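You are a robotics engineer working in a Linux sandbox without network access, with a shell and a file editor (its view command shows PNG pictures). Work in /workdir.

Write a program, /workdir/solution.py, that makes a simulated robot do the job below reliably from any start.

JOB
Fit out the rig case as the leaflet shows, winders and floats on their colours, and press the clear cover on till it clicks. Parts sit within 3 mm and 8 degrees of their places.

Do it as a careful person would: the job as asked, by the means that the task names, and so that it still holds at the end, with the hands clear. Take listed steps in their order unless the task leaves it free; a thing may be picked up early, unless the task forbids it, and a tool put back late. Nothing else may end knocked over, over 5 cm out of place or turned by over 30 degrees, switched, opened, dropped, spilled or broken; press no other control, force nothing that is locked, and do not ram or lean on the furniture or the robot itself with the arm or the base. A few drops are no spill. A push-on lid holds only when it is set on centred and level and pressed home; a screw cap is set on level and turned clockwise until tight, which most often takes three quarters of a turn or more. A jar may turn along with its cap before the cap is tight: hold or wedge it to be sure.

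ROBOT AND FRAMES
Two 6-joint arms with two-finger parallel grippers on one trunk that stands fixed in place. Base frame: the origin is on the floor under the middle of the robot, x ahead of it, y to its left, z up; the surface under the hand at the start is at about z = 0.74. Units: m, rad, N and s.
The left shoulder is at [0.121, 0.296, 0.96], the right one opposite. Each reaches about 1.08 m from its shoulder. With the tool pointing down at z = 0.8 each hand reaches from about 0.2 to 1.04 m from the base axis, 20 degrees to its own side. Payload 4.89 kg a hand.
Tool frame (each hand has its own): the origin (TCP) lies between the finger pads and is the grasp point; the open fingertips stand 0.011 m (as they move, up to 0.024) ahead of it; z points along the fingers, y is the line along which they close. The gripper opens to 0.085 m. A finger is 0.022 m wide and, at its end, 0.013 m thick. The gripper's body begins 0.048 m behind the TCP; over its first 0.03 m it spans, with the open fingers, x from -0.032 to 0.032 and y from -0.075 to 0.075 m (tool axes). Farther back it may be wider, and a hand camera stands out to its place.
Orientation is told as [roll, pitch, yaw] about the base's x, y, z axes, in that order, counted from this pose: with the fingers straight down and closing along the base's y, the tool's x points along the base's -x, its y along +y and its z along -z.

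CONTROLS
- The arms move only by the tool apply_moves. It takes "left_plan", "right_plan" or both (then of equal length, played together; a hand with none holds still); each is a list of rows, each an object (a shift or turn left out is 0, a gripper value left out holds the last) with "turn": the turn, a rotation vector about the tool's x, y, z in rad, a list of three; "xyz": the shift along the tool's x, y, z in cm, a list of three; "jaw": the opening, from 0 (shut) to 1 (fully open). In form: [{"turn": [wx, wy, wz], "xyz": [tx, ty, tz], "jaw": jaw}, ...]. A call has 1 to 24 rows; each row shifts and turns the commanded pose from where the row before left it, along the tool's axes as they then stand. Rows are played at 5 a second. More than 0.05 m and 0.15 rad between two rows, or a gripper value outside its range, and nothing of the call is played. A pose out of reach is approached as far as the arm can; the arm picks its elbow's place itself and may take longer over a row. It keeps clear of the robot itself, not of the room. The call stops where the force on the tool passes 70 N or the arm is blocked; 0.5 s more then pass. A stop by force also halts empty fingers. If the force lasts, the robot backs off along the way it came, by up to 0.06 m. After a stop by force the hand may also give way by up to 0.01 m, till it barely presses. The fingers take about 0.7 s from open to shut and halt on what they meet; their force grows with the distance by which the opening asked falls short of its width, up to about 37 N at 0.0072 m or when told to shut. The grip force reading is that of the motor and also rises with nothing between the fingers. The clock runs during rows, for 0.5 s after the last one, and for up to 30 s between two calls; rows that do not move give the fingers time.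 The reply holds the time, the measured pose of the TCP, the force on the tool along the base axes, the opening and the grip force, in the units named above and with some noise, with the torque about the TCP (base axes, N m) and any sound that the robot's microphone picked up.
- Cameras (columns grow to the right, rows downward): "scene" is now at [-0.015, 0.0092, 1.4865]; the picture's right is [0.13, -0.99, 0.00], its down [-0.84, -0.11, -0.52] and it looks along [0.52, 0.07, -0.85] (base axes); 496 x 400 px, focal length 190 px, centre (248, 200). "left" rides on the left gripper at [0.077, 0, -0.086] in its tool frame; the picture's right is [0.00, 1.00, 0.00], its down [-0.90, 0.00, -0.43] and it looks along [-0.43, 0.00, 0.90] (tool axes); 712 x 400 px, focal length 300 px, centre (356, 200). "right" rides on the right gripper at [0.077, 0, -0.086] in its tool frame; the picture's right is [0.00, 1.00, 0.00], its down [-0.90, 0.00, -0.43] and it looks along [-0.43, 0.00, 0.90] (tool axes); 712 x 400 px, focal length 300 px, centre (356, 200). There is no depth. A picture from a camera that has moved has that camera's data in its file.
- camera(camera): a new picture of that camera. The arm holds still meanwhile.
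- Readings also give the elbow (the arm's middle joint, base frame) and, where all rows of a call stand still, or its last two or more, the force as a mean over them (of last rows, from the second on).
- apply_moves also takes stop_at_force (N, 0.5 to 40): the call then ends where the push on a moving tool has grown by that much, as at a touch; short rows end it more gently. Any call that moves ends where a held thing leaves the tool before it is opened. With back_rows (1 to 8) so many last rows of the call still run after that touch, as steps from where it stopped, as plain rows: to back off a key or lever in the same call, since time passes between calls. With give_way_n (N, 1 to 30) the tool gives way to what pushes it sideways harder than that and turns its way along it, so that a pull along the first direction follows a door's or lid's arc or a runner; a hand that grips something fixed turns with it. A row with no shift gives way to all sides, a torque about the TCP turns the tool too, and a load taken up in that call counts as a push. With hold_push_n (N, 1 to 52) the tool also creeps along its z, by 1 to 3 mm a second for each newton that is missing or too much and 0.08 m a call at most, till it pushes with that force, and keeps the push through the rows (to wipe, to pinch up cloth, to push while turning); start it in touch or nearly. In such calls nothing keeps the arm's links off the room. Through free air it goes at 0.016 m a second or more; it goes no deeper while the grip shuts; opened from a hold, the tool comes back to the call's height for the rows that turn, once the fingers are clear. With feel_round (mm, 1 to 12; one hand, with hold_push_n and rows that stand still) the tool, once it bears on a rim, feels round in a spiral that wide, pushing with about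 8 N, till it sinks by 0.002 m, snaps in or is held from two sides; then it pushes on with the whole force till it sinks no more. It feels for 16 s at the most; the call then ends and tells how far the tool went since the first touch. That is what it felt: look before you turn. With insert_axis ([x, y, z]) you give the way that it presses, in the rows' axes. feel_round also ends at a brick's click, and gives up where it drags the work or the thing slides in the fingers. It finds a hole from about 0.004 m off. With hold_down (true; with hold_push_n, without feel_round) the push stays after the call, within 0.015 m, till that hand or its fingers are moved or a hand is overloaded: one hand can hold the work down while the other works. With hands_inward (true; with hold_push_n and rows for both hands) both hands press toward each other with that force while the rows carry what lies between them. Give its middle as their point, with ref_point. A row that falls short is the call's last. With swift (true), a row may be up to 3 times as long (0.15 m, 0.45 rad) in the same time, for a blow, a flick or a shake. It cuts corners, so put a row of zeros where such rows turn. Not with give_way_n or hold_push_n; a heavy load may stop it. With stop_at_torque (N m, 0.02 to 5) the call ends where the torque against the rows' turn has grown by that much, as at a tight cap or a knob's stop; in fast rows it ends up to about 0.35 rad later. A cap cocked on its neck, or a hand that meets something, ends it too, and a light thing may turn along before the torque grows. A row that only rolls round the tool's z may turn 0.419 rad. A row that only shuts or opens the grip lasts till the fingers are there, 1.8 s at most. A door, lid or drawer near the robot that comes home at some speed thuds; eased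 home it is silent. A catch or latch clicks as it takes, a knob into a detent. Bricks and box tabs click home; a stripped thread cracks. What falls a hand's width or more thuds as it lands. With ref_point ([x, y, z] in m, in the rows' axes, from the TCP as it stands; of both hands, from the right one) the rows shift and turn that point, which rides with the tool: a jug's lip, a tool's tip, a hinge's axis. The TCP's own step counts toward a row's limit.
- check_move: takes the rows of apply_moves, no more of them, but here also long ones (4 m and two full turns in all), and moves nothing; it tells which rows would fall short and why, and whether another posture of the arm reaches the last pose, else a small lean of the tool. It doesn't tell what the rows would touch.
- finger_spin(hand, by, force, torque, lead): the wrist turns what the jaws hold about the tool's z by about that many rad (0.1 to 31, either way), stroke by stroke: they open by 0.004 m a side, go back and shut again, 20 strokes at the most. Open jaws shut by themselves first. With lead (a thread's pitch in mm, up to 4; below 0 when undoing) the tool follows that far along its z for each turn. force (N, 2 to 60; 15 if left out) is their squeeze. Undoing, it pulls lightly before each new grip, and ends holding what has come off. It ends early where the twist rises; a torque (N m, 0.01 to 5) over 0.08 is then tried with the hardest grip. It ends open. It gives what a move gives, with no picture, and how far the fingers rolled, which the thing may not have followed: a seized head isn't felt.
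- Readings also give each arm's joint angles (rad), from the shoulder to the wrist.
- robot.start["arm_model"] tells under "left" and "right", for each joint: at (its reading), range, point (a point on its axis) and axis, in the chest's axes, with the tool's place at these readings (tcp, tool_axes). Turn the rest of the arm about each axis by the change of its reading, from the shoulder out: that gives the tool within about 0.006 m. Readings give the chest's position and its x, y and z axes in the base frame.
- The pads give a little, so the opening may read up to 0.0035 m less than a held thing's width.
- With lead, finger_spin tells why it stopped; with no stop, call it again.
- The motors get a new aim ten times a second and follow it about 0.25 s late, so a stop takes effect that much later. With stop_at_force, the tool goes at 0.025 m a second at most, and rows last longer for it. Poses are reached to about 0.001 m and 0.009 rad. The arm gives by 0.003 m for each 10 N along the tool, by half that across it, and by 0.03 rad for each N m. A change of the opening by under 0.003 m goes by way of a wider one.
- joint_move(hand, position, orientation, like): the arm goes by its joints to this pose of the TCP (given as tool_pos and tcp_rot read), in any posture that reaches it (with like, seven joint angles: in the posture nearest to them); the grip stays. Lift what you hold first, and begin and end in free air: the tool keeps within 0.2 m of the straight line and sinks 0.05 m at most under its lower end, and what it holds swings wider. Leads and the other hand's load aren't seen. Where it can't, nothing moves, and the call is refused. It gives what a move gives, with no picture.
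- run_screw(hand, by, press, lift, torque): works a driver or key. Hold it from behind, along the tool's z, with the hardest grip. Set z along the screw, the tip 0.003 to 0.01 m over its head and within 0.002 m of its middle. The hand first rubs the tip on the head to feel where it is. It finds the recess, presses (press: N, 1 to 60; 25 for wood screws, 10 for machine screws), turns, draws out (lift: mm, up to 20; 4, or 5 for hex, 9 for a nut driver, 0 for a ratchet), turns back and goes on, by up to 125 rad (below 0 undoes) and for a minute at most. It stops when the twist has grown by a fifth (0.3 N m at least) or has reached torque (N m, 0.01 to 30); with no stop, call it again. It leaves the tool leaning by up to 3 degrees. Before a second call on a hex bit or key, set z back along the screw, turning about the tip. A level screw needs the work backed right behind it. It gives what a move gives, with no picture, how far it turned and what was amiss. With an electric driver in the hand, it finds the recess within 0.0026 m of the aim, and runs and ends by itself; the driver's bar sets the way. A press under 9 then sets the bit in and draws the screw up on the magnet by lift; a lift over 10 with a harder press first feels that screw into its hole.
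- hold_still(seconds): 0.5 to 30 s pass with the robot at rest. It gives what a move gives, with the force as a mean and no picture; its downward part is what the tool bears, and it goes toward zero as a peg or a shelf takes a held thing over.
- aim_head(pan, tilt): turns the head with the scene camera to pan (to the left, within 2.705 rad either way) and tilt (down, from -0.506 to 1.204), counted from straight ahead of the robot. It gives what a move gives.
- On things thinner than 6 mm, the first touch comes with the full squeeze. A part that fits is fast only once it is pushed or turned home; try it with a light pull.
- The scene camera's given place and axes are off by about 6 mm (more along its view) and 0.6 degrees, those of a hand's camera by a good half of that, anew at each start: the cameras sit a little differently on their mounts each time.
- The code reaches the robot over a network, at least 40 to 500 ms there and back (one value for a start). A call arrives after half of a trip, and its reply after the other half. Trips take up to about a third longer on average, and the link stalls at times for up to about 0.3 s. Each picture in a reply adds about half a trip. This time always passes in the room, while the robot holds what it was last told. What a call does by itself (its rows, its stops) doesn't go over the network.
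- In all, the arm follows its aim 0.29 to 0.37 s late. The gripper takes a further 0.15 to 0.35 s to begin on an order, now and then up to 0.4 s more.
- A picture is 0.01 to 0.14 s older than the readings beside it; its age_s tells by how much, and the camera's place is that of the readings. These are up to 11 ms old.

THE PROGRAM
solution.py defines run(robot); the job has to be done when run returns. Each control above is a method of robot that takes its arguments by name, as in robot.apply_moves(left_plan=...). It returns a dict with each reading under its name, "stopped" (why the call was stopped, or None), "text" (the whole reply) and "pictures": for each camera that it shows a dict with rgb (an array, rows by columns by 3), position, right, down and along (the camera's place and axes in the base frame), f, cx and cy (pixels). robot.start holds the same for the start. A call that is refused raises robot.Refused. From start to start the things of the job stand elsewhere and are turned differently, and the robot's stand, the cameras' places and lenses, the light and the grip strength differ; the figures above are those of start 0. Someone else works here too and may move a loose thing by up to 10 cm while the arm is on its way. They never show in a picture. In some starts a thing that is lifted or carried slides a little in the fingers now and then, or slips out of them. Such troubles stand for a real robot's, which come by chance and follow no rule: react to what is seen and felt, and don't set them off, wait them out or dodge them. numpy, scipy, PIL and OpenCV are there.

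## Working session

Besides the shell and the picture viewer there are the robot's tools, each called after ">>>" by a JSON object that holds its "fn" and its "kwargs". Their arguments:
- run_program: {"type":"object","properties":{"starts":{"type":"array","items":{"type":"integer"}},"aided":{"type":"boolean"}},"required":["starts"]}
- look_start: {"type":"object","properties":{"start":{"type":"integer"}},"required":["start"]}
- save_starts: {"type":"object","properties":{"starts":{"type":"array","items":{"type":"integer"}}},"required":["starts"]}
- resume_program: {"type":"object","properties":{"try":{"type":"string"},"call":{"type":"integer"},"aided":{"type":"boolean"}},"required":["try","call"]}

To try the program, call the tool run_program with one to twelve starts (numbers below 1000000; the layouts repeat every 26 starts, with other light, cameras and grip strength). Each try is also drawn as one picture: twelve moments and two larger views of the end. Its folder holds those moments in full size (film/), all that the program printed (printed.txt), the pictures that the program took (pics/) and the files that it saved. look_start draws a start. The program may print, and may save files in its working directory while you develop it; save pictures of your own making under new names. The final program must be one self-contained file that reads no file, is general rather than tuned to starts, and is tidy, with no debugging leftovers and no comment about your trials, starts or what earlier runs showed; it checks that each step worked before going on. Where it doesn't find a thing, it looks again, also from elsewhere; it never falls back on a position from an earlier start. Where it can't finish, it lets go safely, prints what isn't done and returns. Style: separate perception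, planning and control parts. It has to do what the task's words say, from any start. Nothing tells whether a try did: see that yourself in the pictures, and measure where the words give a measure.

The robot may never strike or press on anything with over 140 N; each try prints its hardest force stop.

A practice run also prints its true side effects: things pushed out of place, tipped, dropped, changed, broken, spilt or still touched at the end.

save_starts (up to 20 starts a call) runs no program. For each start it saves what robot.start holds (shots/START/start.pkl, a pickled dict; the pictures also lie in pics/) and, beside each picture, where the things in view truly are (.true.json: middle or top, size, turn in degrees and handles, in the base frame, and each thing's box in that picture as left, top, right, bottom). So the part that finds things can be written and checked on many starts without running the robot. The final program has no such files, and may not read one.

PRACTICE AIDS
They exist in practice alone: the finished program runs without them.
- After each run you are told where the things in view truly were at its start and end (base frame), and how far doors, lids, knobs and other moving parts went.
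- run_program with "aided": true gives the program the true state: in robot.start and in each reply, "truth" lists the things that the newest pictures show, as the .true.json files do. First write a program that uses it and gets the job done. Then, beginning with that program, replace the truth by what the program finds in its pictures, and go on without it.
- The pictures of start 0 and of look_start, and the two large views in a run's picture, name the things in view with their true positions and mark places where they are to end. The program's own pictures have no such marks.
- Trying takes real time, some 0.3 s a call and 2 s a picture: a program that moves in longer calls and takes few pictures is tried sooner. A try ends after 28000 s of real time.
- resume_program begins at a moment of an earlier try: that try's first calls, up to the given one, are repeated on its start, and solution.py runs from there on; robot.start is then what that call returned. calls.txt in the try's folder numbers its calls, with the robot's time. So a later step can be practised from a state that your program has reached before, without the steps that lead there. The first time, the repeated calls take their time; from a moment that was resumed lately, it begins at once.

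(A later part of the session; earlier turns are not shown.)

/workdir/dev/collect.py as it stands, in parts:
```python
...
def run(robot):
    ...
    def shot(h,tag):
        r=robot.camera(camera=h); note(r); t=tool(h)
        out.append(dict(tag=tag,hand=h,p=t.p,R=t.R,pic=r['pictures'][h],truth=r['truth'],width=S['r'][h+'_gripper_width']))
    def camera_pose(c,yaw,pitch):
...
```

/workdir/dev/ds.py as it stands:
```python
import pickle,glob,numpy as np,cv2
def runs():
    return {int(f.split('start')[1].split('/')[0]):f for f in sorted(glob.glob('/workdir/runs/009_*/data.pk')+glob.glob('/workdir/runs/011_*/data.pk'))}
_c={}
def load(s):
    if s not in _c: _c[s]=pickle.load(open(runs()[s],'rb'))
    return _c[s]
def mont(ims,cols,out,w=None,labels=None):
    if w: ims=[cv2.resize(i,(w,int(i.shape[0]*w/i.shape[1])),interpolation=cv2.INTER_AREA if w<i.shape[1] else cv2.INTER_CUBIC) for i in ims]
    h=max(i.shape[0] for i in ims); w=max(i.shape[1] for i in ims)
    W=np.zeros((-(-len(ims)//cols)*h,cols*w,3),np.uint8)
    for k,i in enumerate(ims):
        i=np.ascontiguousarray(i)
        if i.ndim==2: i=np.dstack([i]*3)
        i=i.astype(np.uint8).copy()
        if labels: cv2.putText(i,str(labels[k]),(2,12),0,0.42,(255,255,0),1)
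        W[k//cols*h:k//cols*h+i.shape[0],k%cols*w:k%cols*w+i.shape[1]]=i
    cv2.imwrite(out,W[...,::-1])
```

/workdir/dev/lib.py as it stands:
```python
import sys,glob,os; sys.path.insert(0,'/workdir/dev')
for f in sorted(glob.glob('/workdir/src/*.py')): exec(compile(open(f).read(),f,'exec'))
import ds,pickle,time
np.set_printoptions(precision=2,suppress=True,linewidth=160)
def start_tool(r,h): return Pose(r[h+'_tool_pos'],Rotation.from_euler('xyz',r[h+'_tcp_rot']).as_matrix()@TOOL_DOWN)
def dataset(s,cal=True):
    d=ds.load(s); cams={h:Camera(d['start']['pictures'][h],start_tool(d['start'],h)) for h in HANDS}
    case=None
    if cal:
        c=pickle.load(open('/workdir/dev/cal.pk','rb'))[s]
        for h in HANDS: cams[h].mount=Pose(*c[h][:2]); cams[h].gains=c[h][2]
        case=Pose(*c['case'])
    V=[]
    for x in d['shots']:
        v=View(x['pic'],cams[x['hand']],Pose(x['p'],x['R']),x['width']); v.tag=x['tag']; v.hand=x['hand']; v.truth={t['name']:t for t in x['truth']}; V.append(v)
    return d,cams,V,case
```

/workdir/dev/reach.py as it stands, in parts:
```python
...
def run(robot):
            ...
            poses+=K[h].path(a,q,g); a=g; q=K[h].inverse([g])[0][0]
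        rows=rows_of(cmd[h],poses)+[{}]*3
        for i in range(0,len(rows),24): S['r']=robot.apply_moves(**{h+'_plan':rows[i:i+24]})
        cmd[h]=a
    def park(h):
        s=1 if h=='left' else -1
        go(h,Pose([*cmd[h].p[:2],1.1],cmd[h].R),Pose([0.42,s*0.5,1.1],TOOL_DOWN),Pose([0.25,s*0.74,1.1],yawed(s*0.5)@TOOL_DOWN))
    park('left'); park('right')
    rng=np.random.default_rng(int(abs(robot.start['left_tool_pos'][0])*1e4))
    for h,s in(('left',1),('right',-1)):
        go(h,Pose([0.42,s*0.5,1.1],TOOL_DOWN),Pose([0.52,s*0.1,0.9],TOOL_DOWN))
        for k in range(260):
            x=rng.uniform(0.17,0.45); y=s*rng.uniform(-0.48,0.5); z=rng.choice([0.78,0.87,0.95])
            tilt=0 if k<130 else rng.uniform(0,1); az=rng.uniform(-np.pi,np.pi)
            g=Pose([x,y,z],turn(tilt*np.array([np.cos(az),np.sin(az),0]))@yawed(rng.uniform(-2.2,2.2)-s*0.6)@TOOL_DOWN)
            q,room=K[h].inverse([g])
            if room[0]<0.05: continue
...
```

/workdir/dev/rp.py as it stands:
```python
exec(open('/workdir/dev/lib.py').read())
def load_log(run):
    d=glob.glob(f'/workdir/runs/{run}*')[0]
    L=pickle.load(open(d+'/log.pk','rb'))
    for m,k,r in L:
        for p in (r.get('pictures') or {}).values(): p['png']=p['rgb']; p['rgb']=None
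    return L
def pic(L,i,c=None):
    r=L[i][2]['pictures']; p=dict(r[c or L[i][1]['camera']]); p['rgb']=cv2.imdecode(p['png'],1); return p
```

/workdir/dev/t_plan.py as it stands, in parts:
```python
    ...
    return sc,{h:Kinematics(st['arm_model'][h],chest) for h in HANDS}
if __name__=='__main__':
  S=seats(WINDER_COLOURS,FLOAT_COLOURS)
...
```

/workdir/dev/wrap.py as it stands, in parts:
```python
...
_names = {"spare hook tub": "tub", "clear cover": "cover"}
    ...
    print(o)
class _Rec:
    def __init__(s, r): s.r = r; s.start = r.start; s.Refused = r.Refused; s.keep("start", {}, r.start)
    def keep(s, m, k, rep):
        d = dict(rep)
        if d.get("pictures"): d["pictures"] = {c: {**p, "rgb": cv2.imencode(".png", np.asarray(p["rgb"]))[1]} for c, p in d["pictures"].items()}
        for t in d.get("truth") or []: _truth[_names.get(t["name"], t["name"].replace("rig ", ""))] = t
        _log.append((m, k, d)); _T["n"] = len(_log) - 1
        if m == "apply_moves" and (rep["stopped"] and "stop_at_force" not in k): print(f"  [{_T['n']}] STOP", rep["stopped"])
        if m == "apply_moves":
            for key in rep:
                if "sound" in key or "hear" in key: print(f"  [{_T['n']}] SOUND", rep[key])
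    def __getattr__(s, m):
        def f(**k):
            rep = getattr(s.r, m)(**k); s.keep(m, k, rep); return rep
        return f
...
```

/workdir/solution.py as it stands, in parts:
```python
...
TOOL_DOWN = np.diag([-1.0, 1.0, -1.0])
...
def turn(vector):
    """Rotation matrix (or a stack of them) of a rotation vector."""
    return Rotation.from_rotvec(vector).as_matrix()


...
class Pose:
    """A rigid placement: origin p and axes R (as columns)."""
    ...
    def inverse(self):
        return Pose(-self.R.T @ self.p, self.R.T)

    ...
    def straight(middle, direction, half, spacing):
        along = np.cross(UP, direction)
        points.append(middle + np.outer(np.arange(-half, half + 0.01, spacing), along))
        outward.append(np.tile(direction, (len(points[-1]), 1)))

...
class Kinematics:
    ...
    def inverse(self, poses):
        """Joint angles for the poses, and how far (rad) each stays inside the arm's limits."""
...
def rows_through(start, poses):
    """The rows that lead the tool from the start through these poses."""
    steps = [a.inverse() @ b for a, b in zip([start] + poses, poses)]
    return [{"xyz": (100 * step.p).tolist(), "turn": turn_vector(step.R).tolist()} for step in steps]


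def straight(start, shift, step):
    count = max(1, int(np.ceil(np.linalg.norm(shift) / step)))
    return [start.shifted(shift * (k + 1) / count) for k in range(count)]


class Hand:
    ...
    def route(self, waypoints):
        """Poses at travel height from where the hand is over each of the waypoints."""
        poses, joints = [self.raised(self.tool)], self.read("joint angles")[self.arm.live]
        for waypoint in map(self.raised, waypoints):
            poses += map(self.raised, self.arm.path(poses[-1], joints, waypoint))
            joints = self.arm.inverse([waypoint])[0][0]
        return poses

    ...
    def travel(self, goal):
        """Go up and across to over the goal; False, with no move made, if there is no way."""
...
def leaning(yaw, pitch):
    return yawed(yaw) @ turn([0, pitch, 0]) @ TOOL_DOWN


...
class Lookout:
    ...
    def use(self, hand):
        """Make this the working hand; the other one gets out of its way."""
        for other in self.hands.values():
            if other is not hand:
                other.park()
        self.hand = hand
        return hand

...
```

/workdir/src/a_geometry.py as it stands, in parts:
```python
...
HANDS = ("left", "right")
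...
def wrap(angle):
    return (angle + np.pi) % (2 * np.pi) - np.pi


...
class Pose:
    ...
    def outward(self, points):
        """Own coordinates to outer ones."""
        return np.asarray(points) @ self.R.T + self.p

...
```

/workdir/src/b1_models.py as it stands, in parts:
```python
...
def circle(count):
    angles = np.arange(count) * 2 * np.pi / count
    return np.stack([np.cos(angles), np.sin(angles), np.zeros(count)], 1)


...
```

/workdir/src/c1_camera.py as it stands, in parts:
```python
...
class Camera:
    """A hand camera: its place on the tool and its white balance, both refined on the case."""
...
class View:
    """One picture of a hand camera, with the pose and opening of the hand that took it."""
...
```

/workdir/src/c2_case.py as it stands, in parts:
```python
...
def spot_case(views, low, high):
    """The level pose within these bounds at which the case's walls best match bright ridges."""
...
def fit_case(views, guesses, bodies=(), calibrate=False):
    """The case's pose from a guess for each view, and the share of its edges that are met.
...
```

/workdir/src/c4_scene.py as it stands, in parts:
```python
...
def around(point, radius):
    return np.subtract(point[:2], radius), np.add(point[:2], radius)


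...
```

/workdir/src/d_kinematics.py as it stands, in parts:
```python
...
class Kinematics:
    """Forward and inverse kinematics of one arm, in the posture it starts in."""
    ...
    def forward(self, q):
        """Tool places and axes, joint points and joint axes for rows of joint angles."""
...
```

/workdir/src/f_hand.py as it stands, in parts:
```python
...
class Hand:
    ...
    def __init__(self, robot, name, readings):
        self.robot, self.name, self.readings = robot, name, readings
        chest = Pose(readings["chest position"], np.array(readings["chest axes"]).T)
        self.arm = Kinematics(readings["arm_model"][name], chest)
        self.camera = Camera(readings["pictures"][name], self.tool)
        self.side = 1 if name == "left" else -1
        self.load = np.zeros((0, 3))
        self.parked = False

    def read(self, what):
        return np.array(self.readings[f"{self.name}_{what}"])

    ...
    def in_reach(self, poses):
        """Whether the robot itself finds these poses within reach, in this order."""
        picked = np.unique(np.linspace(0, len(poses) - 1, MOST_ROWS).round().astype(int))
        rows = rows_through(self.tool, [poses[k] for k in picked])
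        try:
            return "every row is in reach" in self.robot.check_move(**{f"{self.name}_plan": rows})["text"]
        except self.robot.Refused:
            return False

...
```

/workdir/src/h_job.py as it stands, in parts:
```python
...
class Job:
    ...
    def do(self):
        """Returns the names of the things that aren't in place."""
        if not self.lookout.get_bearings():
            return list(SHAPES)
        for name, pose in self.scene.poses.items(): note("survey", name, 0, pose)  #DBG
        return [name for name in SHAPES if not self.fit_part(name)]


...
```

View /workdir/v/a.png

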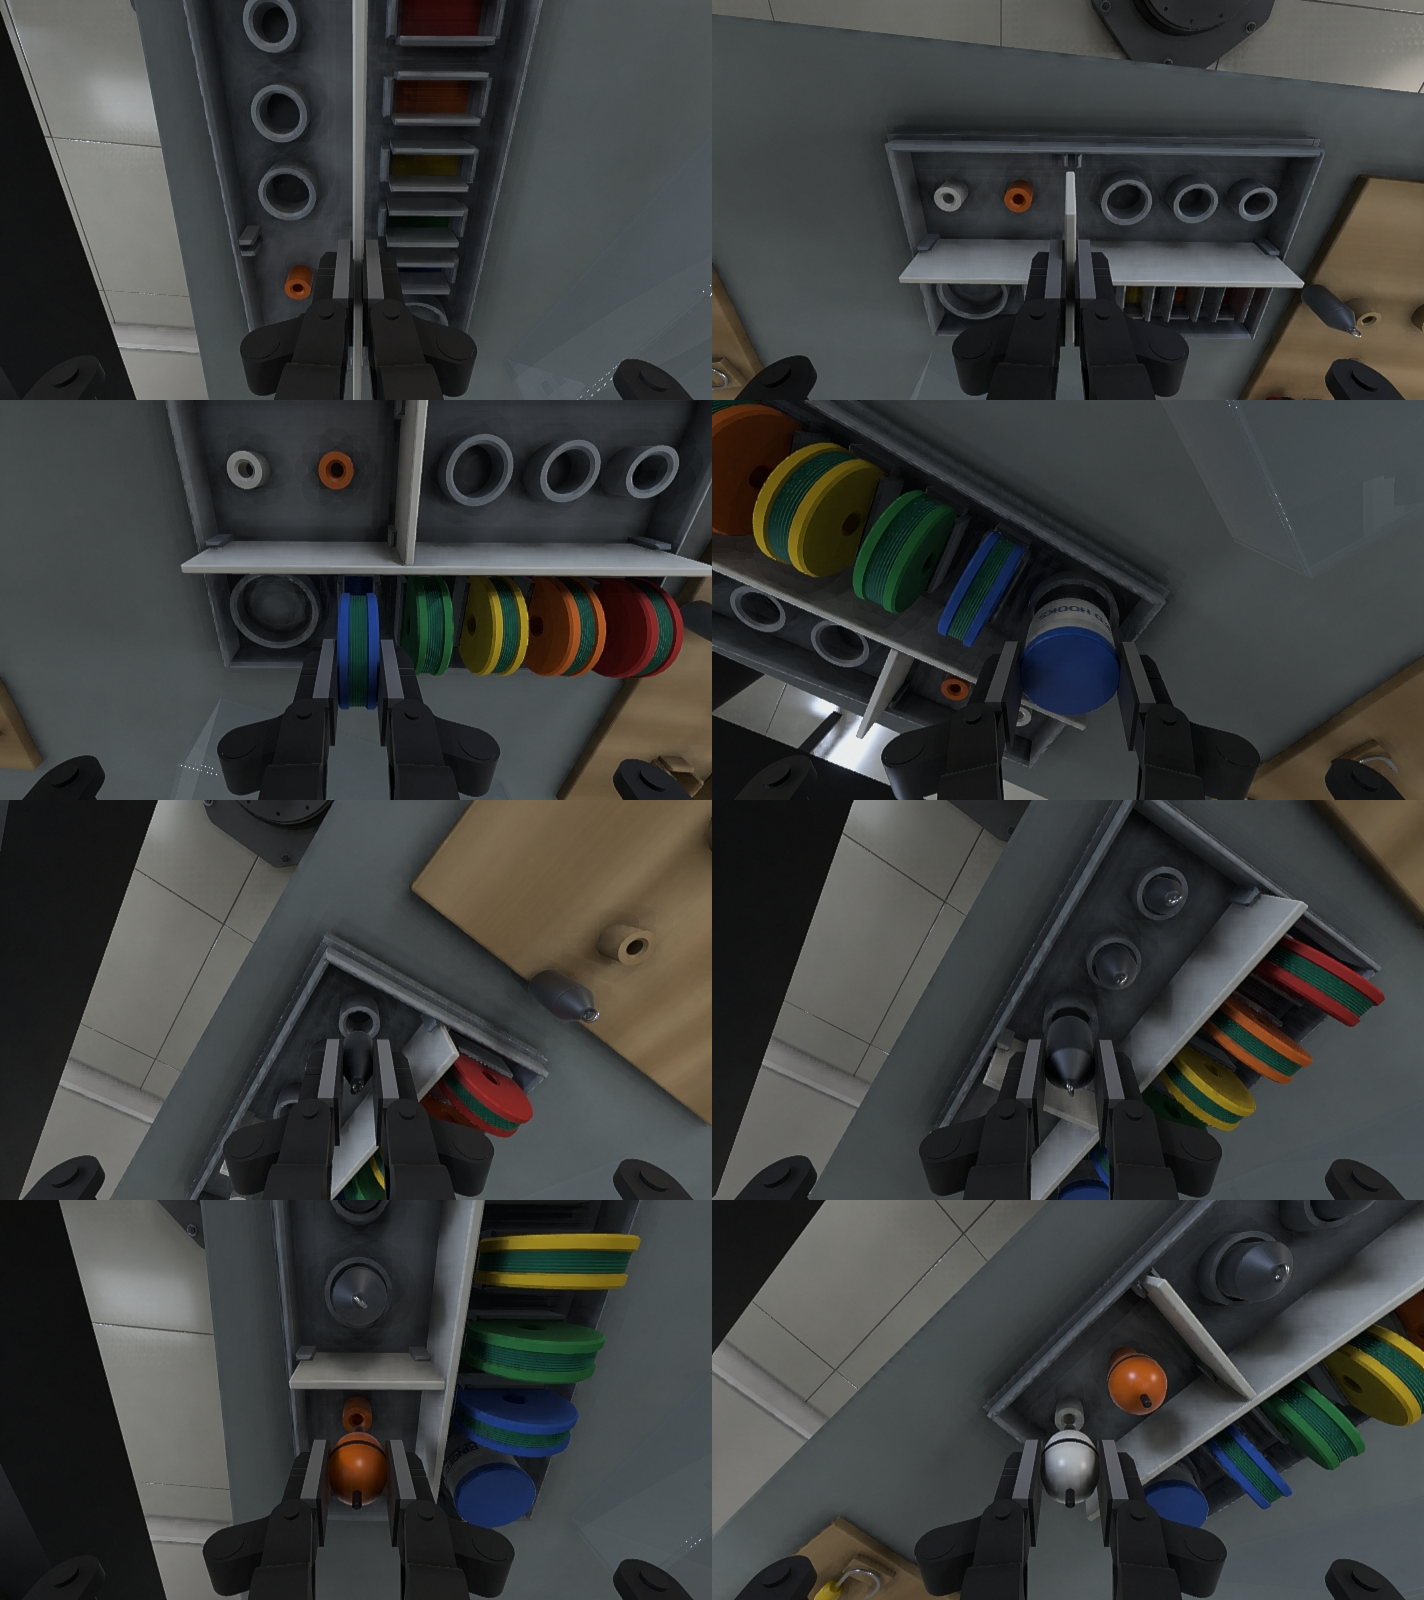

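```bash
cd /workdir; cat >> dev/rp.py <<'E'
_w=open('/workdir/dev/wrap.py').read(); exec(_w[:_w.index('class _Rec')])
class Done(Exception): pass
class Replay:
    class Refused(Exception): pass
    def __init__(s,L,upto=None): s.L=L; s.i=0; s.upto=upto or len(L)-1; s.start=s.rep(0)
    def rep(s,i):
        d=dict(s.L[i][2])
        if d.get('pictures'): d['pictures']={c:pic(s.L,i,c) for c in d['pictures']}
        for t in d.get("truth") or []: _truth[_names.get(t["name"], t["name"].replace("rig ", ""))] = t
        _T['n']=i; return d
    def __getattr__(s,m):
        def f(**k):
            s.i+=1
            if s.i>s.upto: raise Done()
            if s.L[s.i][0]!=m: print('DIVERGED at',s.i,m,s.L[s.i][0]); raise Done()
            return s.rep(s.i)
        return f
def replay(run,upto=None):
    L=load_log(run); job=Job(Replay(L,upto))
    try: job.do()
    except Done: pass
    return job,L
def reading(L,i):
    while 'left_tool_pos' not in L[i][2]: i-=1
    return L[i][2]
def view_at(L,i,cams):
    h=L[i][1]['camera']; r=reading(L,i); v=View(pic(L,i),cams[h],start_tool(r,h),r[h+'_gripper_width']); v.hand=h; v.i=i
    v.truth={_names.get(t["name"], t["name"].replace("rig ", "")):t for t in L[i][2].get('truth',[])}; return v
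E
python3 - <<'E'
exec(open('/workdir/dev/rp.py').read())
L=load_log('013_start7')
cams={h:Camera(pic(L,0,h),start_tool(L[0][2],h)) for h in HANDS}
vs=[view_at(L,i,cams) for i in (11,14,17,20,23,26)]
for v in vs:
    g=spot_case([v],*around([0.345,-0.235],0.13)); print(g.p,g.yaw,fit_case([v],[g])[1])
ds.mont([v.raw for v in vs],3,'v/a.png',w=450)
L=load_log('013_start0')
for i in range(453,486):
    if L[i][0]=='check_move': print(i,list(L[i][1])[0],L[i][2]['text'][:260].replace('\n',' '))
print(L[634][2]['stopped']); print(reading(L,300)['left_tcp_rot'],reading(L,312)['left_tcp_rot'])
E
```

```text
[ 0.35 -0.23  0.74] -1.4660765716752373 0.2616279069767442
[ 0.35 -0.23  0.74] -1.4660765716752373 0.4082687338501292
[ 0.35 -0.23  0.74] -1.4660765716752373 0.3911917098445596
[ 0.35 -0.23  0.74] -1.4660765716752373 0.34615384615384615
[ 0.35 -0.24  0.74] -1.4660765716752373 0.3799019607843137
[ 0.34 -0.24  0.74] -1.4660765716752373 0.40852130325814534
453 left_plan left hand would fall short: row 20 (row 20: the arm would meet the robot's body; short by 0.009 m and 0.0 rad; no clear posture reaches the last pose from here; it does with the tool turned by [-0.052, 0.262, 0.0] rad about the base axes)
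454 left_plan left hand would fall short: row 20 (row 20: the arm would meet the robot's body; short by 0.011 m and 0.0 rad; no clear posture reaches the last pose from here; it does with the tool turned by [-0.052, 0.262, 0.0] rad about the base axes)
455 left_plan left hand would fall short: row 22 (row 22: the arm would meet the robot's body; short by 0.012 m and 0.0 rad; no clear posture reaches the last pose from here; it does with the tool turned by [0.017, 0.262, 0.0] rad about the base axes)
456 left_plan left hand would fall short: row 22 (row 22: the arm would meet the robot's body; short by 0.014 m and 0.0 rad; no clear posture reaches the last pose from here; it does with the tool turned by [0.017, 0.262, 0.0] rad about the base axes)
457 left_plan left hand would fall short: row 24 (row 24: the arm would meet the robot's body; short by 0.009 m and 0.0 rad; no clear posture reaches the last pose from here; it does with the tool turned by [0.087, 0.244, 0.0] rad about the base axes)
458 left_plan left hand would fall short: row 24 (row 24: the arm would meet the robot's body; short by 0.011 m and 0.0 rad; no clear posture reaches the last pose from here; it does with the tool turned by [0.087, 0.244, 0.0] rad about the base axes)
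459 left_plan left hand would fall short: row 6 (row 6: the arm would meet the robot's body; short by 0.012 m and 0.0 rad; no clear posture reaches the last pose from here; it does with the tool turned by [-0.087, -0.244, 0.0] rad about the base axes)
460 left_plan left hand would fall short: row 20 (row 20: the arm would meet the robot's body; short by 0.011 m and 0.0 rad; no clear posture reaches the last pose from here; it does with the tool turned by [-0.087, -0.244, 0.0] rad about the base axes)
461 left_plan left hand would fall short: row 24 (row 24: the arm would meet the robot's body; short by 0.011 m and 0.0 rad; no clear posture reaches the last pose from here; it does with the tool turned by [0.14, 0.227, 0.0] rad about the base axes)
462 left_plan left hand would fall short: row 24 (row 24: the arm would meet the robot's body; short by 0.013 m and 0.0 rad; no clear posture reaches the last pose from here; it does with the tool turned by [0.14, 0.227, 0.0] rad about the base axes)
463 left_plan left hand would fall short: row 8 (row 8: the arm would meet the robot's body; short by 0.014 m and 0.0 rad; no clear posture reaches the last pose from here; it does with the tool turned by [-0.017, -0.262, 0.0] rad about the base axes)
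464 left_plan left hand would fall short: row 22 (row 22: the arm would meet the robot's body; short by 0.012 m and 0.0 rad; no clear posture reaches the last pose from here; it does with the tool turned by [-0.017, -0.262, 0.0] rad about the base axes)
465 left_plan left hand would fall short: row 24 (row 24: the arm would meet the robot's body; short by 0.011 m and 0.0 rad; no clear posture reaches the last pose from here; it does with the tool turned by [0.192, 0.175, 0.0] rad about the base axes)
466 left_plan left hand would fall short: row 24 (row 24: the arm would meet the robot's body; short by 0.011 m and 0.0 rad; no clear posture reaches the last pose from here; it does with the tool turned by [0.192, 0.175, 0.0] rad about the base axes)
467 left_plan left hand would fall short: row 11 (row 11: the arm would meet the robot's body; short by 0.012 m and 0.0 rad; no clear posture reaches the last pose from here; it does with the tool turned by [-0.14, -0.227, 0.0] rad about the base axes)
468 left_plan left hand would fall short: row 24 (row 24: the arm would meet the robot's body; short by 0.011 m and 0.0 rad; no clear posture reaches the last pose from here; it does with the tool turned by [-0.14, -0.227, 0.0] rad about the base axes)
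469 left_plan left hand would fall short: row 20 (row 20: the arm would meet the robot's body; short by 0.006 m and 0.0 rad; no clear posture reaches the last pose from here; it does with the tool turned by [-0.052, 0.262, 0.0] rad about the base axes)
470 left_plan left hand would fall short: row 20 (row 20: the arm would meet the robot's body; short by 0.009 m and 0.0 rad; no clear posture reaches the last pose from here; it does with the tool turned by [-0.052, 0.262, 0.0] rad about the base axes)
471 left_plan left hand would fall short: row 22 (row 22: the arm would meet the robot's body; short by 0.009 m and 0.0 rad; no clear posture reaches the last pose from here; it does with the tool turned by [0.017, 0.262, 0.0] rad about the base axes)
472 left_plan left hand would fall short: row 22 (row 22: the arm would meet the robot's body; short by 0.01 m and 0.0 rad; no clear posture reaches the last pose from here; it does with the tool turned by [0.017, 0.262, 0.0] rad about the base axes)
473 left_plan left hand would fall short: row 24 (row 24: the arm would meet the robot's body; short by 0.006 m and 0.0 rad; no clear posture reaches the last pose from here; it does with the tool turned by [0.087, 0.244, 0.0] rad about the base axes)
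474 left_plan left hand would fall short: row 24 (row 24: the arm would meet the robot's body; short by 0.008 m and 0.0 rad; no clear posture reaches the last pose from here; it does with the tool turned by [0.087, 0.244, 0.0] rad about the base axes)
475 left_plan left hand would fall short: row 6 (row 6: the arm would meet the robot's body; short by 0.009 m and 0.0 rad; no clear posture reaches the last pose from here; it does with the tool turned by [-0.087, -0.244, 0.0] rad about the base axes)
476 left_plan left hand would fall short: row 20 (row 20: the arm would meet the robot's body; short by 0.009 m and 0.0 rad; no clear posture reaches the last pose from here; it does with the tool turned by [-0.087, -0.244, 0.0] rad about the base axes)
477 left_plan left hand would fall short: row 20 (row 20: the arm would meet the robot's body; short by 0.009 m and 0.0 rad; no clear posture reaches the last pose from here; it does with the tool turned by [-0.052, 0.262, 0.0] rad about the base axes)
478 left_plan left hand would fall short: row 20 (row 20: the arm would meet the robot's body; short by 0.011 m and 0.0 rad; no clear posture reaches the last pose from here; it does with the tool turned by [-0.052, 0.262, 0.0] rad about the base axes)
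479 left_plan left hand would fall short: row 20 (row 20: the arm would meet the robot's body; short by 0.009 m and 0.0 rad; no clear posture reaches the last pose from here; it does with the tool turned by [-0.052, 0.262, 0.0] rad about the base axes)
480 left_plan left hand would fall short: row 20 (row 20: the arm would meet the robot's body; short by 0.011 m and 0.0 rad; no clear posture reaches the last pose from here; it does with the tool turned by [-0.052, 0.262, 0.0] rad about the base axes)
481 left_plan every row is in reach
484 left_plan every row is in reach
stopped in row 2 (left hand): the force on the tool passed its limit at 82 N (the readings are from after the stop); the commanded pose is now the measured one
[0.004, 0.785, -1.562] [0.002, 0.002, -0.035]
```

View /workdir/v/a.png

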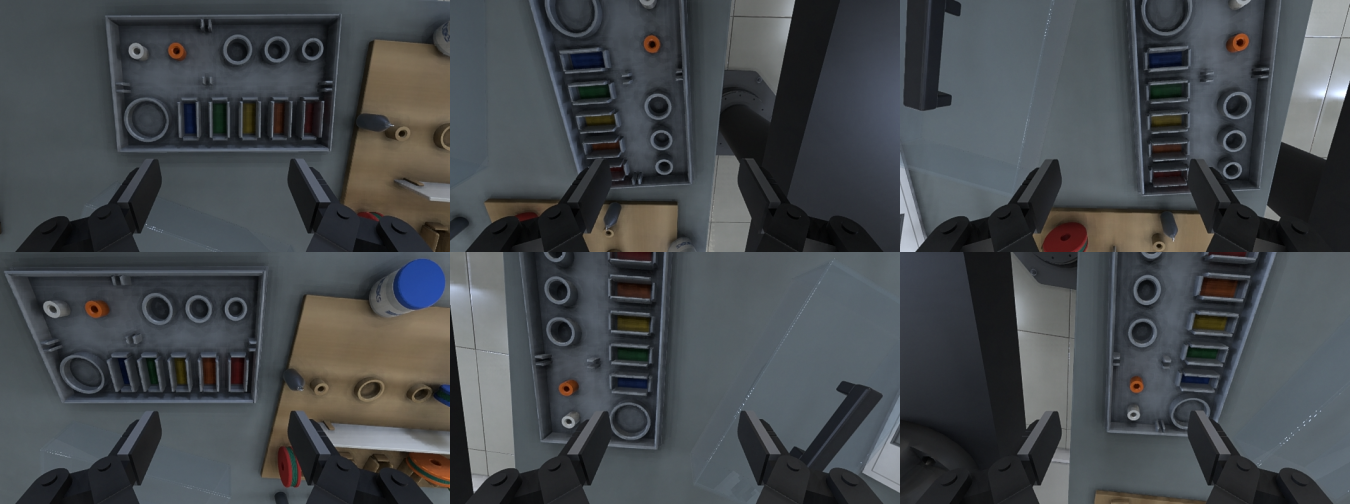

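```bash
cd /workdir; cat > dev/reach2.py <<'E'

import pickle
def note(*a): pass
def run(robot):
    job=Job(robot); out=[]; rng=np.random.default_rng(int(robot.start['left_tool_pos'][0]*1e4))
    for name in HANDS:
        h=job.lookout.use(job.hands[name])
        h.travel(Pose([0.42,0.05*h.side,0.9],TOOL_DOWN)); n=0
        while n<220:
            t=rng.uniform(0,1.0)*(rng.random()<0.55); a=rng.uniform(0,6.28)
            R=turn(t*np.array([np.cos(a),np.sin(a),0]))@leaning(rng.uniform(-3.1,3.1),0)
            g=Pose([rng.uniform(0.15,0.32),rng.uniform(-0.45,0.5),rng.uniform(0.755,0.87)],R)
            q,room=h.arm.inverse([g])
            if room[0]<0.04: continue
            n+=1
            far=Pose([0.42,g.p[1],0.88],R)
            P=h.route([far])+straight(far,g.p-far.p,0.1)
            k=np.unique(np.linspace(0,len(P)-1,10).round().astype(int))
            r=robot.check_move(**{name+'_plan':rows_through(h.tool,[P[i] for i in k])})
            out.append((name,g.p,g.R,r['text'],len(k)))
    st=dict(robot.start); st['pictures']={}
    pickle.dump((out,st),open('reach.pk','wb'))
E
cat src/*.py dev/reach2.py > solution.py
```

```text
(no output)
```

>>> {"fn": "run_program", "kwargs": {"starts": [0,1,2], "aided": true}}

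```text
start 0: the program ran to its end; ended at 135 s after 448 calls; force stops 0; side effects: none; picture: runs/014_start0/film.png
truly, at the start (base frame, m): rig case middle [0.328, -0.082, 0.752], turned -92.0 degrees; long divider middle [0.44, 0.245, 0.77], turned -90.0 degrees; short divider middle [0.315, 0.315, 0.77], turned -90.0 degrees; red rig winder middle [0.474, 0.18, 0.775], turned -166.0 degrees; orange rig winder middle [0.318, 0.199, 0.775], turned -172.0 degrees; yellow rig winder middle [0.624, 0.138, 0.766], turned 136.0 degrees; green rig winder middle [0.253, 0.295, 0.766], turned -179.0 degrees; blue rig winder middle [0.527, 0.404, 0.775], turned 24.0 degrees; spare hook tub middle [0.504, 0.077, 0.766], turned 20.0 degrees; large sinker middle [0.377, 0.344, 0.771], turned 43.0 degrees; orange float middle [0.376, 0.231, 0.776], turned 179.0 degrees; white float middle [0.465, 0.44, 0.767], turned 144.0 degrees; clear cover middle [0.52, -0.098, 0.782], turned -97.0 degrees; case leaflet middle [0.778, 0.092, 0.873], turned -93.0 degrees; case parts board middle [0.42, 0.245, 0.753], turned -90.0 degrees
truly, at the end (base frame, m): rig case middle [0.328, -0.082, 0.752], turned -92.0 degrees; long divider middle [0.44, 0.245, 0.77], turned -90.0 degrees; short divider middle [0.315, 0.315, 0.77], turned -90.0 degrees; red rig winder middle [0.474, 0.18, 0.775], turned -166.0 degrees; orange rig winder middle [0.318, 0.199, 0.775], turned -172.0 degrees; yellow rig winder middle [0.624, 0.138, 0.766], turned 136.0 degrees; green rig winder middle [0.253, 0.295, 0.766], turned -179.0 degrees; blue rig winder middle [0.527, 0.404, 0.775], turned 24.0 degrees; spare hook tub middle [0.504, 0.077, 0.766], turned 20.0 degrees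; large sinker middle [0.377, 0.344, 0.771], turned 43.0 degrees; orange float middle [0.376, 0.231, 0.776], turned 179.0 degrees; white float middle [0.465, 0.44, 0.767], turned 144.0 degrees; clear cover middle [0.52, -0.098, 0.782], turned -97.0 degrees; case parts board middle [0.42, 0.245, 0.753], turned -90.0 degrees; case leaflet middle [0.778, 0.092, 0.873], turned -93.0 degrees; yellow beaded hook middle [0.327, -0.408, 0.756], turned -82.0 degrees

start 1: the program ran to its end; ended at 144 s after 448 calls; force stops 0; side effects: none; picture: runs/014_start1/film.png
truly, at the start (base frame, m): rig case middle [0.363, -0.131, 0.752], turned -87.0 degrees; long divider middle [0.44, 0.245, 0.77], turned -90.0 degrees; short divider middle [0.315, 0.315, 0.77], turned -90.0 degrees; red rig winder middle [0.309, 0.027, 0.748], turned -5.0 degrees; orange rig winder middle [0.558, 0.316, 0.775], turned 36.0 degrees; yellow rig winder middle [0.336, 0.406, 0.775], turned -176.0 degrees; green rig winder middle [0.499, 0.055, 0.767], turned 76.0 degrees; blue rig winder middle [0.244, 0.151, 0.766], turned 172.0 degrees; spare hook tub middle [0.678, 0.347, 0.757], turned -160.0 degrees; medium sinker middle [0.594, 0.414, 0.76], turned 131.0 degrees; large sinker middle [0.302, 0.115, 0.771], turned -57.0 degrees; orange float middle [0.489, 0.156, 0.776], turned 7.0 degrees; white float middle [0.594, 0.144, 0.767], turned 122.0 degrees; clear cover middle [0.535, -0.09, 0.782], turned -90.0 degrees; case leaflet middle [0.739, 0.027, 0.873], turned -89.0 degrees; case parts board middle [0.42, 0.245, 0.753], turned -90.0 degrees
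truly, at the end (base frame, m): rig case middle [0.363, -0.131, 0.752], turned -87.0 degrees; long divider middle [0.44, 0.245, 0.77], turned -90.0 degrees; short divider middle [0.315, 0.315, 0.77], turned -90.0 degrees; red rig winder middle [0.309, 0.027, 0.748], turned -5.0 degrees; orange rig winder middle [0.558, 0.316, 0.775], turned 36.0 degrees; yellow rig winder middle [0.336, 0.406, 0.775], turned -176.0 degrees; green rig winder middle [0.499, 0.055, 0.767], turned 76.0 degrees; blue rig winder middle [0.244, 0.151, 0.766], turned 172.0 degrees; spare hook tub middle [0.678, 0.347, 0.757], turned -160.0 degrees; small sinker middle [0.37, 0.088, 0.767], turned -121.0 degrees; medium sinker middle [0.594, 0.414, 0.76], turned 131.0 degrees; large sinker middle [0.302, 0.115, 0.771], turned -57.0 degrees; orange float middle [0.489, 0.156, 0.776], turned 7.0 degrees; white float middle [0.594, 0.144, 0.767], turned 122.0 degrees; clear cover middle [0.535, -0.09, 0.782], turned -90.0 degrees; case leaflet middle [0.739, 0.027, 0.873], turned -89.0 degrees

start 2: the program ran to its end; ended at 255 s after 448 calls; force stops 0; side effects: none; picture: runs/014_start2/film.png
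truly, at the start (base frame, m): rig case middle [0.273, -0.247, 0.752], turned -89.0 degrees; long divider middle [0.39, 0.095, 0.77], turned -90.0 degrees; short divider middle [0.265, 0.165, 0.77], turned -90.0 degrees; red rig winder middle [0.208, 0.173, 0.766], turned -108.0 degrees; orange rig winder middle [0.576, -0.021, 0.766], turned -53.0 degrees; yellow rig winder middle [0.526, -0.036, 0.766], turned 178.0 degrees; green rig winder middle [0.204, -0.029, 0.766], turned -1.0 degrees; blue rig winder middle [0.552, 0.052, 0.766], turned 25.0 degrees; spare hook tub middle [0.21, 0.091, 0.761], turned -176.0 degrees; large sinker middle [0.595, 0.188, 0.762], turned -93.0 degrees; orange float middle [0.36, 0.202, 0.776], turned 94.0 degrees; white float middle [0.272, 0.043, 0.776], turned -48.0 degrees; clear cover middle [0.485, -0.253, 0.782], turned -102.0 degrees; case leaflet middle [0.732, -0.073, 0.873], turned -95.0 degrees; case parts board middle [0.37, 0.095, 0.753], turned -90.0 degrees
truly, at the end (base frame, m): rig case middle [0.273, -0.247, 0.752], turned -89.0 degrees; long divider middle [0.39, 0.095, 0.77], turned -90.0 degrees; short divider middle [0.265, 0.165, 0.77], turned -90.0 degrees; red rig winder middle [0.208, 0.173, 0.766], turned -108.0 degrees; orange rig winder middle [0.576, -0.021, 0.766], turned -53.0 degrees; yellow rig winder middle [0.526, -0.036, 0.766], turned 178.0 degrees; green rig winder middle [0.204, -0.029, 0.766], turned -1.0 degrees; blue rig winder middle [0.552, 0.052, 0.766], turned 25.0 degrees; spare hook tub middle [0.21, 0.091, 0.761], turned -176.0 degrees; small sinker middle [0.415, 0.241, 0.767], turned 153.0 degrees; large sinker middle [0.595, 0.188, 0.762], turned -93.0 degrees; orange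 float middle [0.36, 0.202, 0.776], turned 94.0 degrees; white float middle [0.272, 0.043, 0.776], turned -48.0 degrees; clear cover middle [0.485, -0.253, 0.782], turned -102.0 degrees; case parts board middle [0.37, 0.095, 0.753], turned -90.0 degrees; case leaflet middle [0.732, -0.073, 0.873], turned -95.0 degrees
```

```bash
cd /workdir; cat > dev/t_reach2.py <<'E'
exec(open('/workdir/dev/lib.py').read())
import re,collections
D=[]
for s in (0,1,2):
    o,st=pickle.load(open(f'runs/014_start{s}/reach.pk','rb'))
    chest=Pose(st['chest position'],np.array(st['chest axes']).T)
    K={h:Kinematics(st['arm_model'][h],chest) for h in HANDS}
    for h,p,R,t,n in o:
        if 'every row' in t: y=0
        elif 'no clear posture' in t and 'body' in t: y=1
        elif 'body' in t: y=2
        else: y=3
        q,_=K[h].inverse([Pose(p,R)]); J=K[h].forward(q)[2][0]; sg=np.array([1,1 if h=='left' else -1,1])
        D.append((h,y,p*sg,J*sg,Pose(p,R),sg,q[0],t,K[h].forward(q)[3][0]*sg))
print(collections.Counter((d[0],d[1]) for d in D)); print(K['left'].points, K['right'].points)
print([d[7][:200] for d in D if d[1]==3][:3]); print([d[7][:300] for d in D if d[1]==2][:3])
if __name__=='__main__':
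  ims=[]
  for k in (3,4,5,'cam'):
    im=np.full((330,1000,3),255,np.uint8); f=lambda p:(int(500-p[1]*900),int(260-p[0]*700))
    for g in np.arange(-0.5,0.6,0.1):
        cv2.line(im,f((g,-1)),f((g,1)),(220,)*3); cv2.line(im,f((-1,g)),f((1,g)),(220,)*3); cv2.putText(im,f'{g:.1f}',f((-0.08,g)),0,0.4,0); cv2.putText(im,f'{g:.1f}',f((g,0.54)),0,0.4,0)
    for d in D:
        P=d[4].outward([0.09,0,-0.1])*d[5] if k=='cam' else d[3][k]
        cv2.circle(im,f(P),3,[(0,160,0),(255,0,0),(255,160,0),(0,0,255)][d[1]],-1)
    ims.append(im)
  ds.mont(ims,1,'v/a.png',labels=[3,4,5,'cam'])
E
python3 dev/t_reach2.py
```

```text
Counter({('left', 0): 425, ('right', 0): 402, ('right', 3): 155, ('left', 3): 129, ('left', 1): 103, ('right', 1): 103, ('left', 2): 3})
[[0.06 0.42 0.96]
 [0.07 0.28 0.96]
 [0.08 0.42 1.38]
 [0.44 0.45 1.23]
 [0.46 0.33 1.23]
 [0.56 0.34 1.13]] [[ 0.06 -0.42  0.96]
 [ 0.03 -0.29  0.96]
 [ 0.19 -0.39  1.36]
 [ 0.55 -0.31  1.24]
 [ 0.52 -0.18  1.24]
 [ 0.62 -0.16  1.14]]
['left hand would fall short: row 10 (row 10: the arm would meet the other arm; short by 0.01 m and 0.0 rad; no clear posture reaches the last pose from here; it does with the tool turned by [-0.07, 0.2', 'left hand would fall short: row 9, 10 (row 9: the arm would meet the other arm; short by 0.009 m and 0.0 rad; no clear posture reaches the last pose from here)', 'left hand would fall short: row 9, 10 (row 9: the arm would meet the other arm; short by 0.033 m and 0.175 rad; no clear posture reaches the last pose from here)']
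["left hand would fall short: row 10 (row 10: the arm would meet the robot's body; short by 0.009 m and 0.0 rad; another posture of the arm reaches the last pose)", "left hand would fall short: row 10 (row 10: the arm would meet the robot's body; short by 0.025 m and 0.0 rad; another posture of the arm reaches the last pose)", "left hand would fall short: row 10 (row 10: the arm would meet the robot's body; short by 0.024 m and 0.0 rad; another posture of the arm reaches the last pose)"]
```

View /workdir/v/a.png

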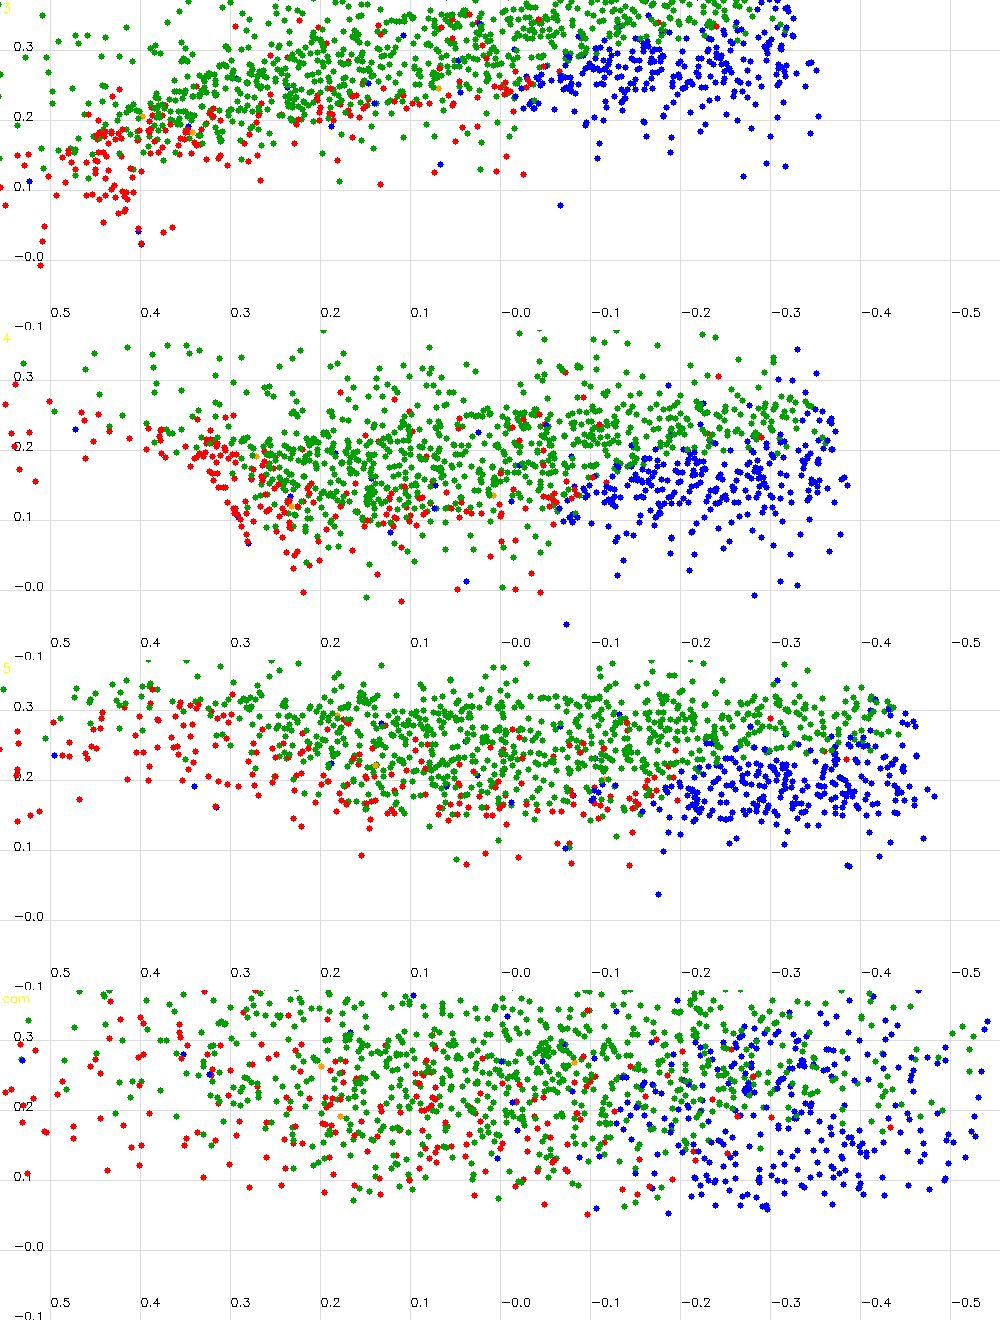

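```bash
cd /workdir; cat > dev/t_reach3.py <<'E'
__name__='x'; exec(open('/workdir/dev/t_reach2.py').read())
Y=np.array([d[1] for d in D]); J=np.array([d[3] for d in D]); A=np.array([d[8] for d in D]); Q=np.array([d[6] for d in D])
def seg(a,b): return a[:,None]+np.linspace(0,1,9)[:,None]*(b-a)[:,None]
T=lambda p:np.array([d[4].outward(p)*d[5] for d in D])
own={'fore':seg(J[:,2],J[:,3]),'w34':seg(J[:,3],J[:,4]),'w45':seg(J[:,4],J[:,5]),'hand':seg(J[:,5],T([0,0,-0.05])),'cam':T([0.08,0,-0.1])[:,None],'j3':J[:,3:4],'j4':J[:,4:5],'j5':J[:,5:6]}
def dseg(P,a,b):
    a=np.broadcast_to(a,(len(P),3))[:,None]; b=np.broadcast_to(b,(len(P),3))[:,None]; t=(((P-a)*(b-a)).sum(2)/np.maximum(((b-a)**2).sum(2),1e-9)).clip(0,1)
    return np.linalg.norm(P-a-t[...,None]*(b-a),axis=2).min(1)
obs={}
for z in (0.7,0.75,0.8,0.85,0.9):
  for x in (0,0.06): obs[f'bar{x},{z}']=(np.array([x,-0.5,z]),np.array([x,0.5,z]))
obs['base']=(np.array([0.06,0.42,0.8]),np.array([0.06,0.42,1.0]))
obs['col']=(np.array([0,0,0.5]),np.array([0,0,1.5]))
obs['shoulder']=(J[:,0],J[:,1]); obs['upper']=(J[:,1],J[:,2]+J[:,1]-J[:,0])
obs['osh']=(np.array([0.06,-0.42,0.96]),np.array([0.04,-0.285,0.96]))
obs['oup']=(np.array([0.04,-0.285,0.96]),np.array([-0.03,-0.26,1.38]))
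obs['ofore']=(np.array([-0.01,-0.39,1.38]),np.array([0.3,-0.39,1.6]))
Fs={(a,b):dseg(own[a],*obs[b]) for a in own for b in obs}
Fs['q2']=np.pi-Q[:,2]; Fs['q4']=np.pi-Q[:,4]; Fs['q4b']=Q[:,4]
bad=Y>0; left=np.ones(len(Y),bool)
for it in range(8):
    best=None
    for k,f in Fs.items():
        o=np.argsort(f); gain=np.cumsum(np.where(left[o],np.where(bad[o],1,-1.5),0)); i=gain.argmax()
        if best is None or gain[i]>best[0]: best=gain[i],k,f[o[i]]
    hit=left&(Fs[best[1]]<=best[2]); print(best[1],round(best[2],3),'catches',collections.Counter(Y[hit].tolist())); left&=~hit
    print('   left bad',(bad&left).sum(),'of',left.sum())
E
python3 dev/t_reach3.py | tail -16
```

```text
('w45', 'osh') 0.182 catches Counter({3: 226, 1: 4, 0: 3})
   left bad 263 of 1087
('w45', 'upper') 0.146 catches Counter({1: 91, 3: 3, 2: 2})
   left bad 167 of 991
('hand', 'bar0.06,0.7') 0.19 catches Counter({1: 67, 0: 4, 3: 4})
   left bad 96 of 916
('hand', 'base') 0.17 catches Counter({1: 7, 0: 1})
   left bad 89 of 908
('w45', 'bar0.06,0.7') 0.195 catches Counter({1: 3, 2: 1, 3: 1})
   left bad 84 of 903
('hand', 'osh') 0.179 catches Counter({3: 5})
   left bad 79 of 898
('w34', 'osh') 0.19 catches Counter({3: 3})
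   left bad 76 of 895
('cam', 'oup') 0.145 catches Counter({3: 5, 0: 3, 1: 1})
   left bad 70 of 886
```

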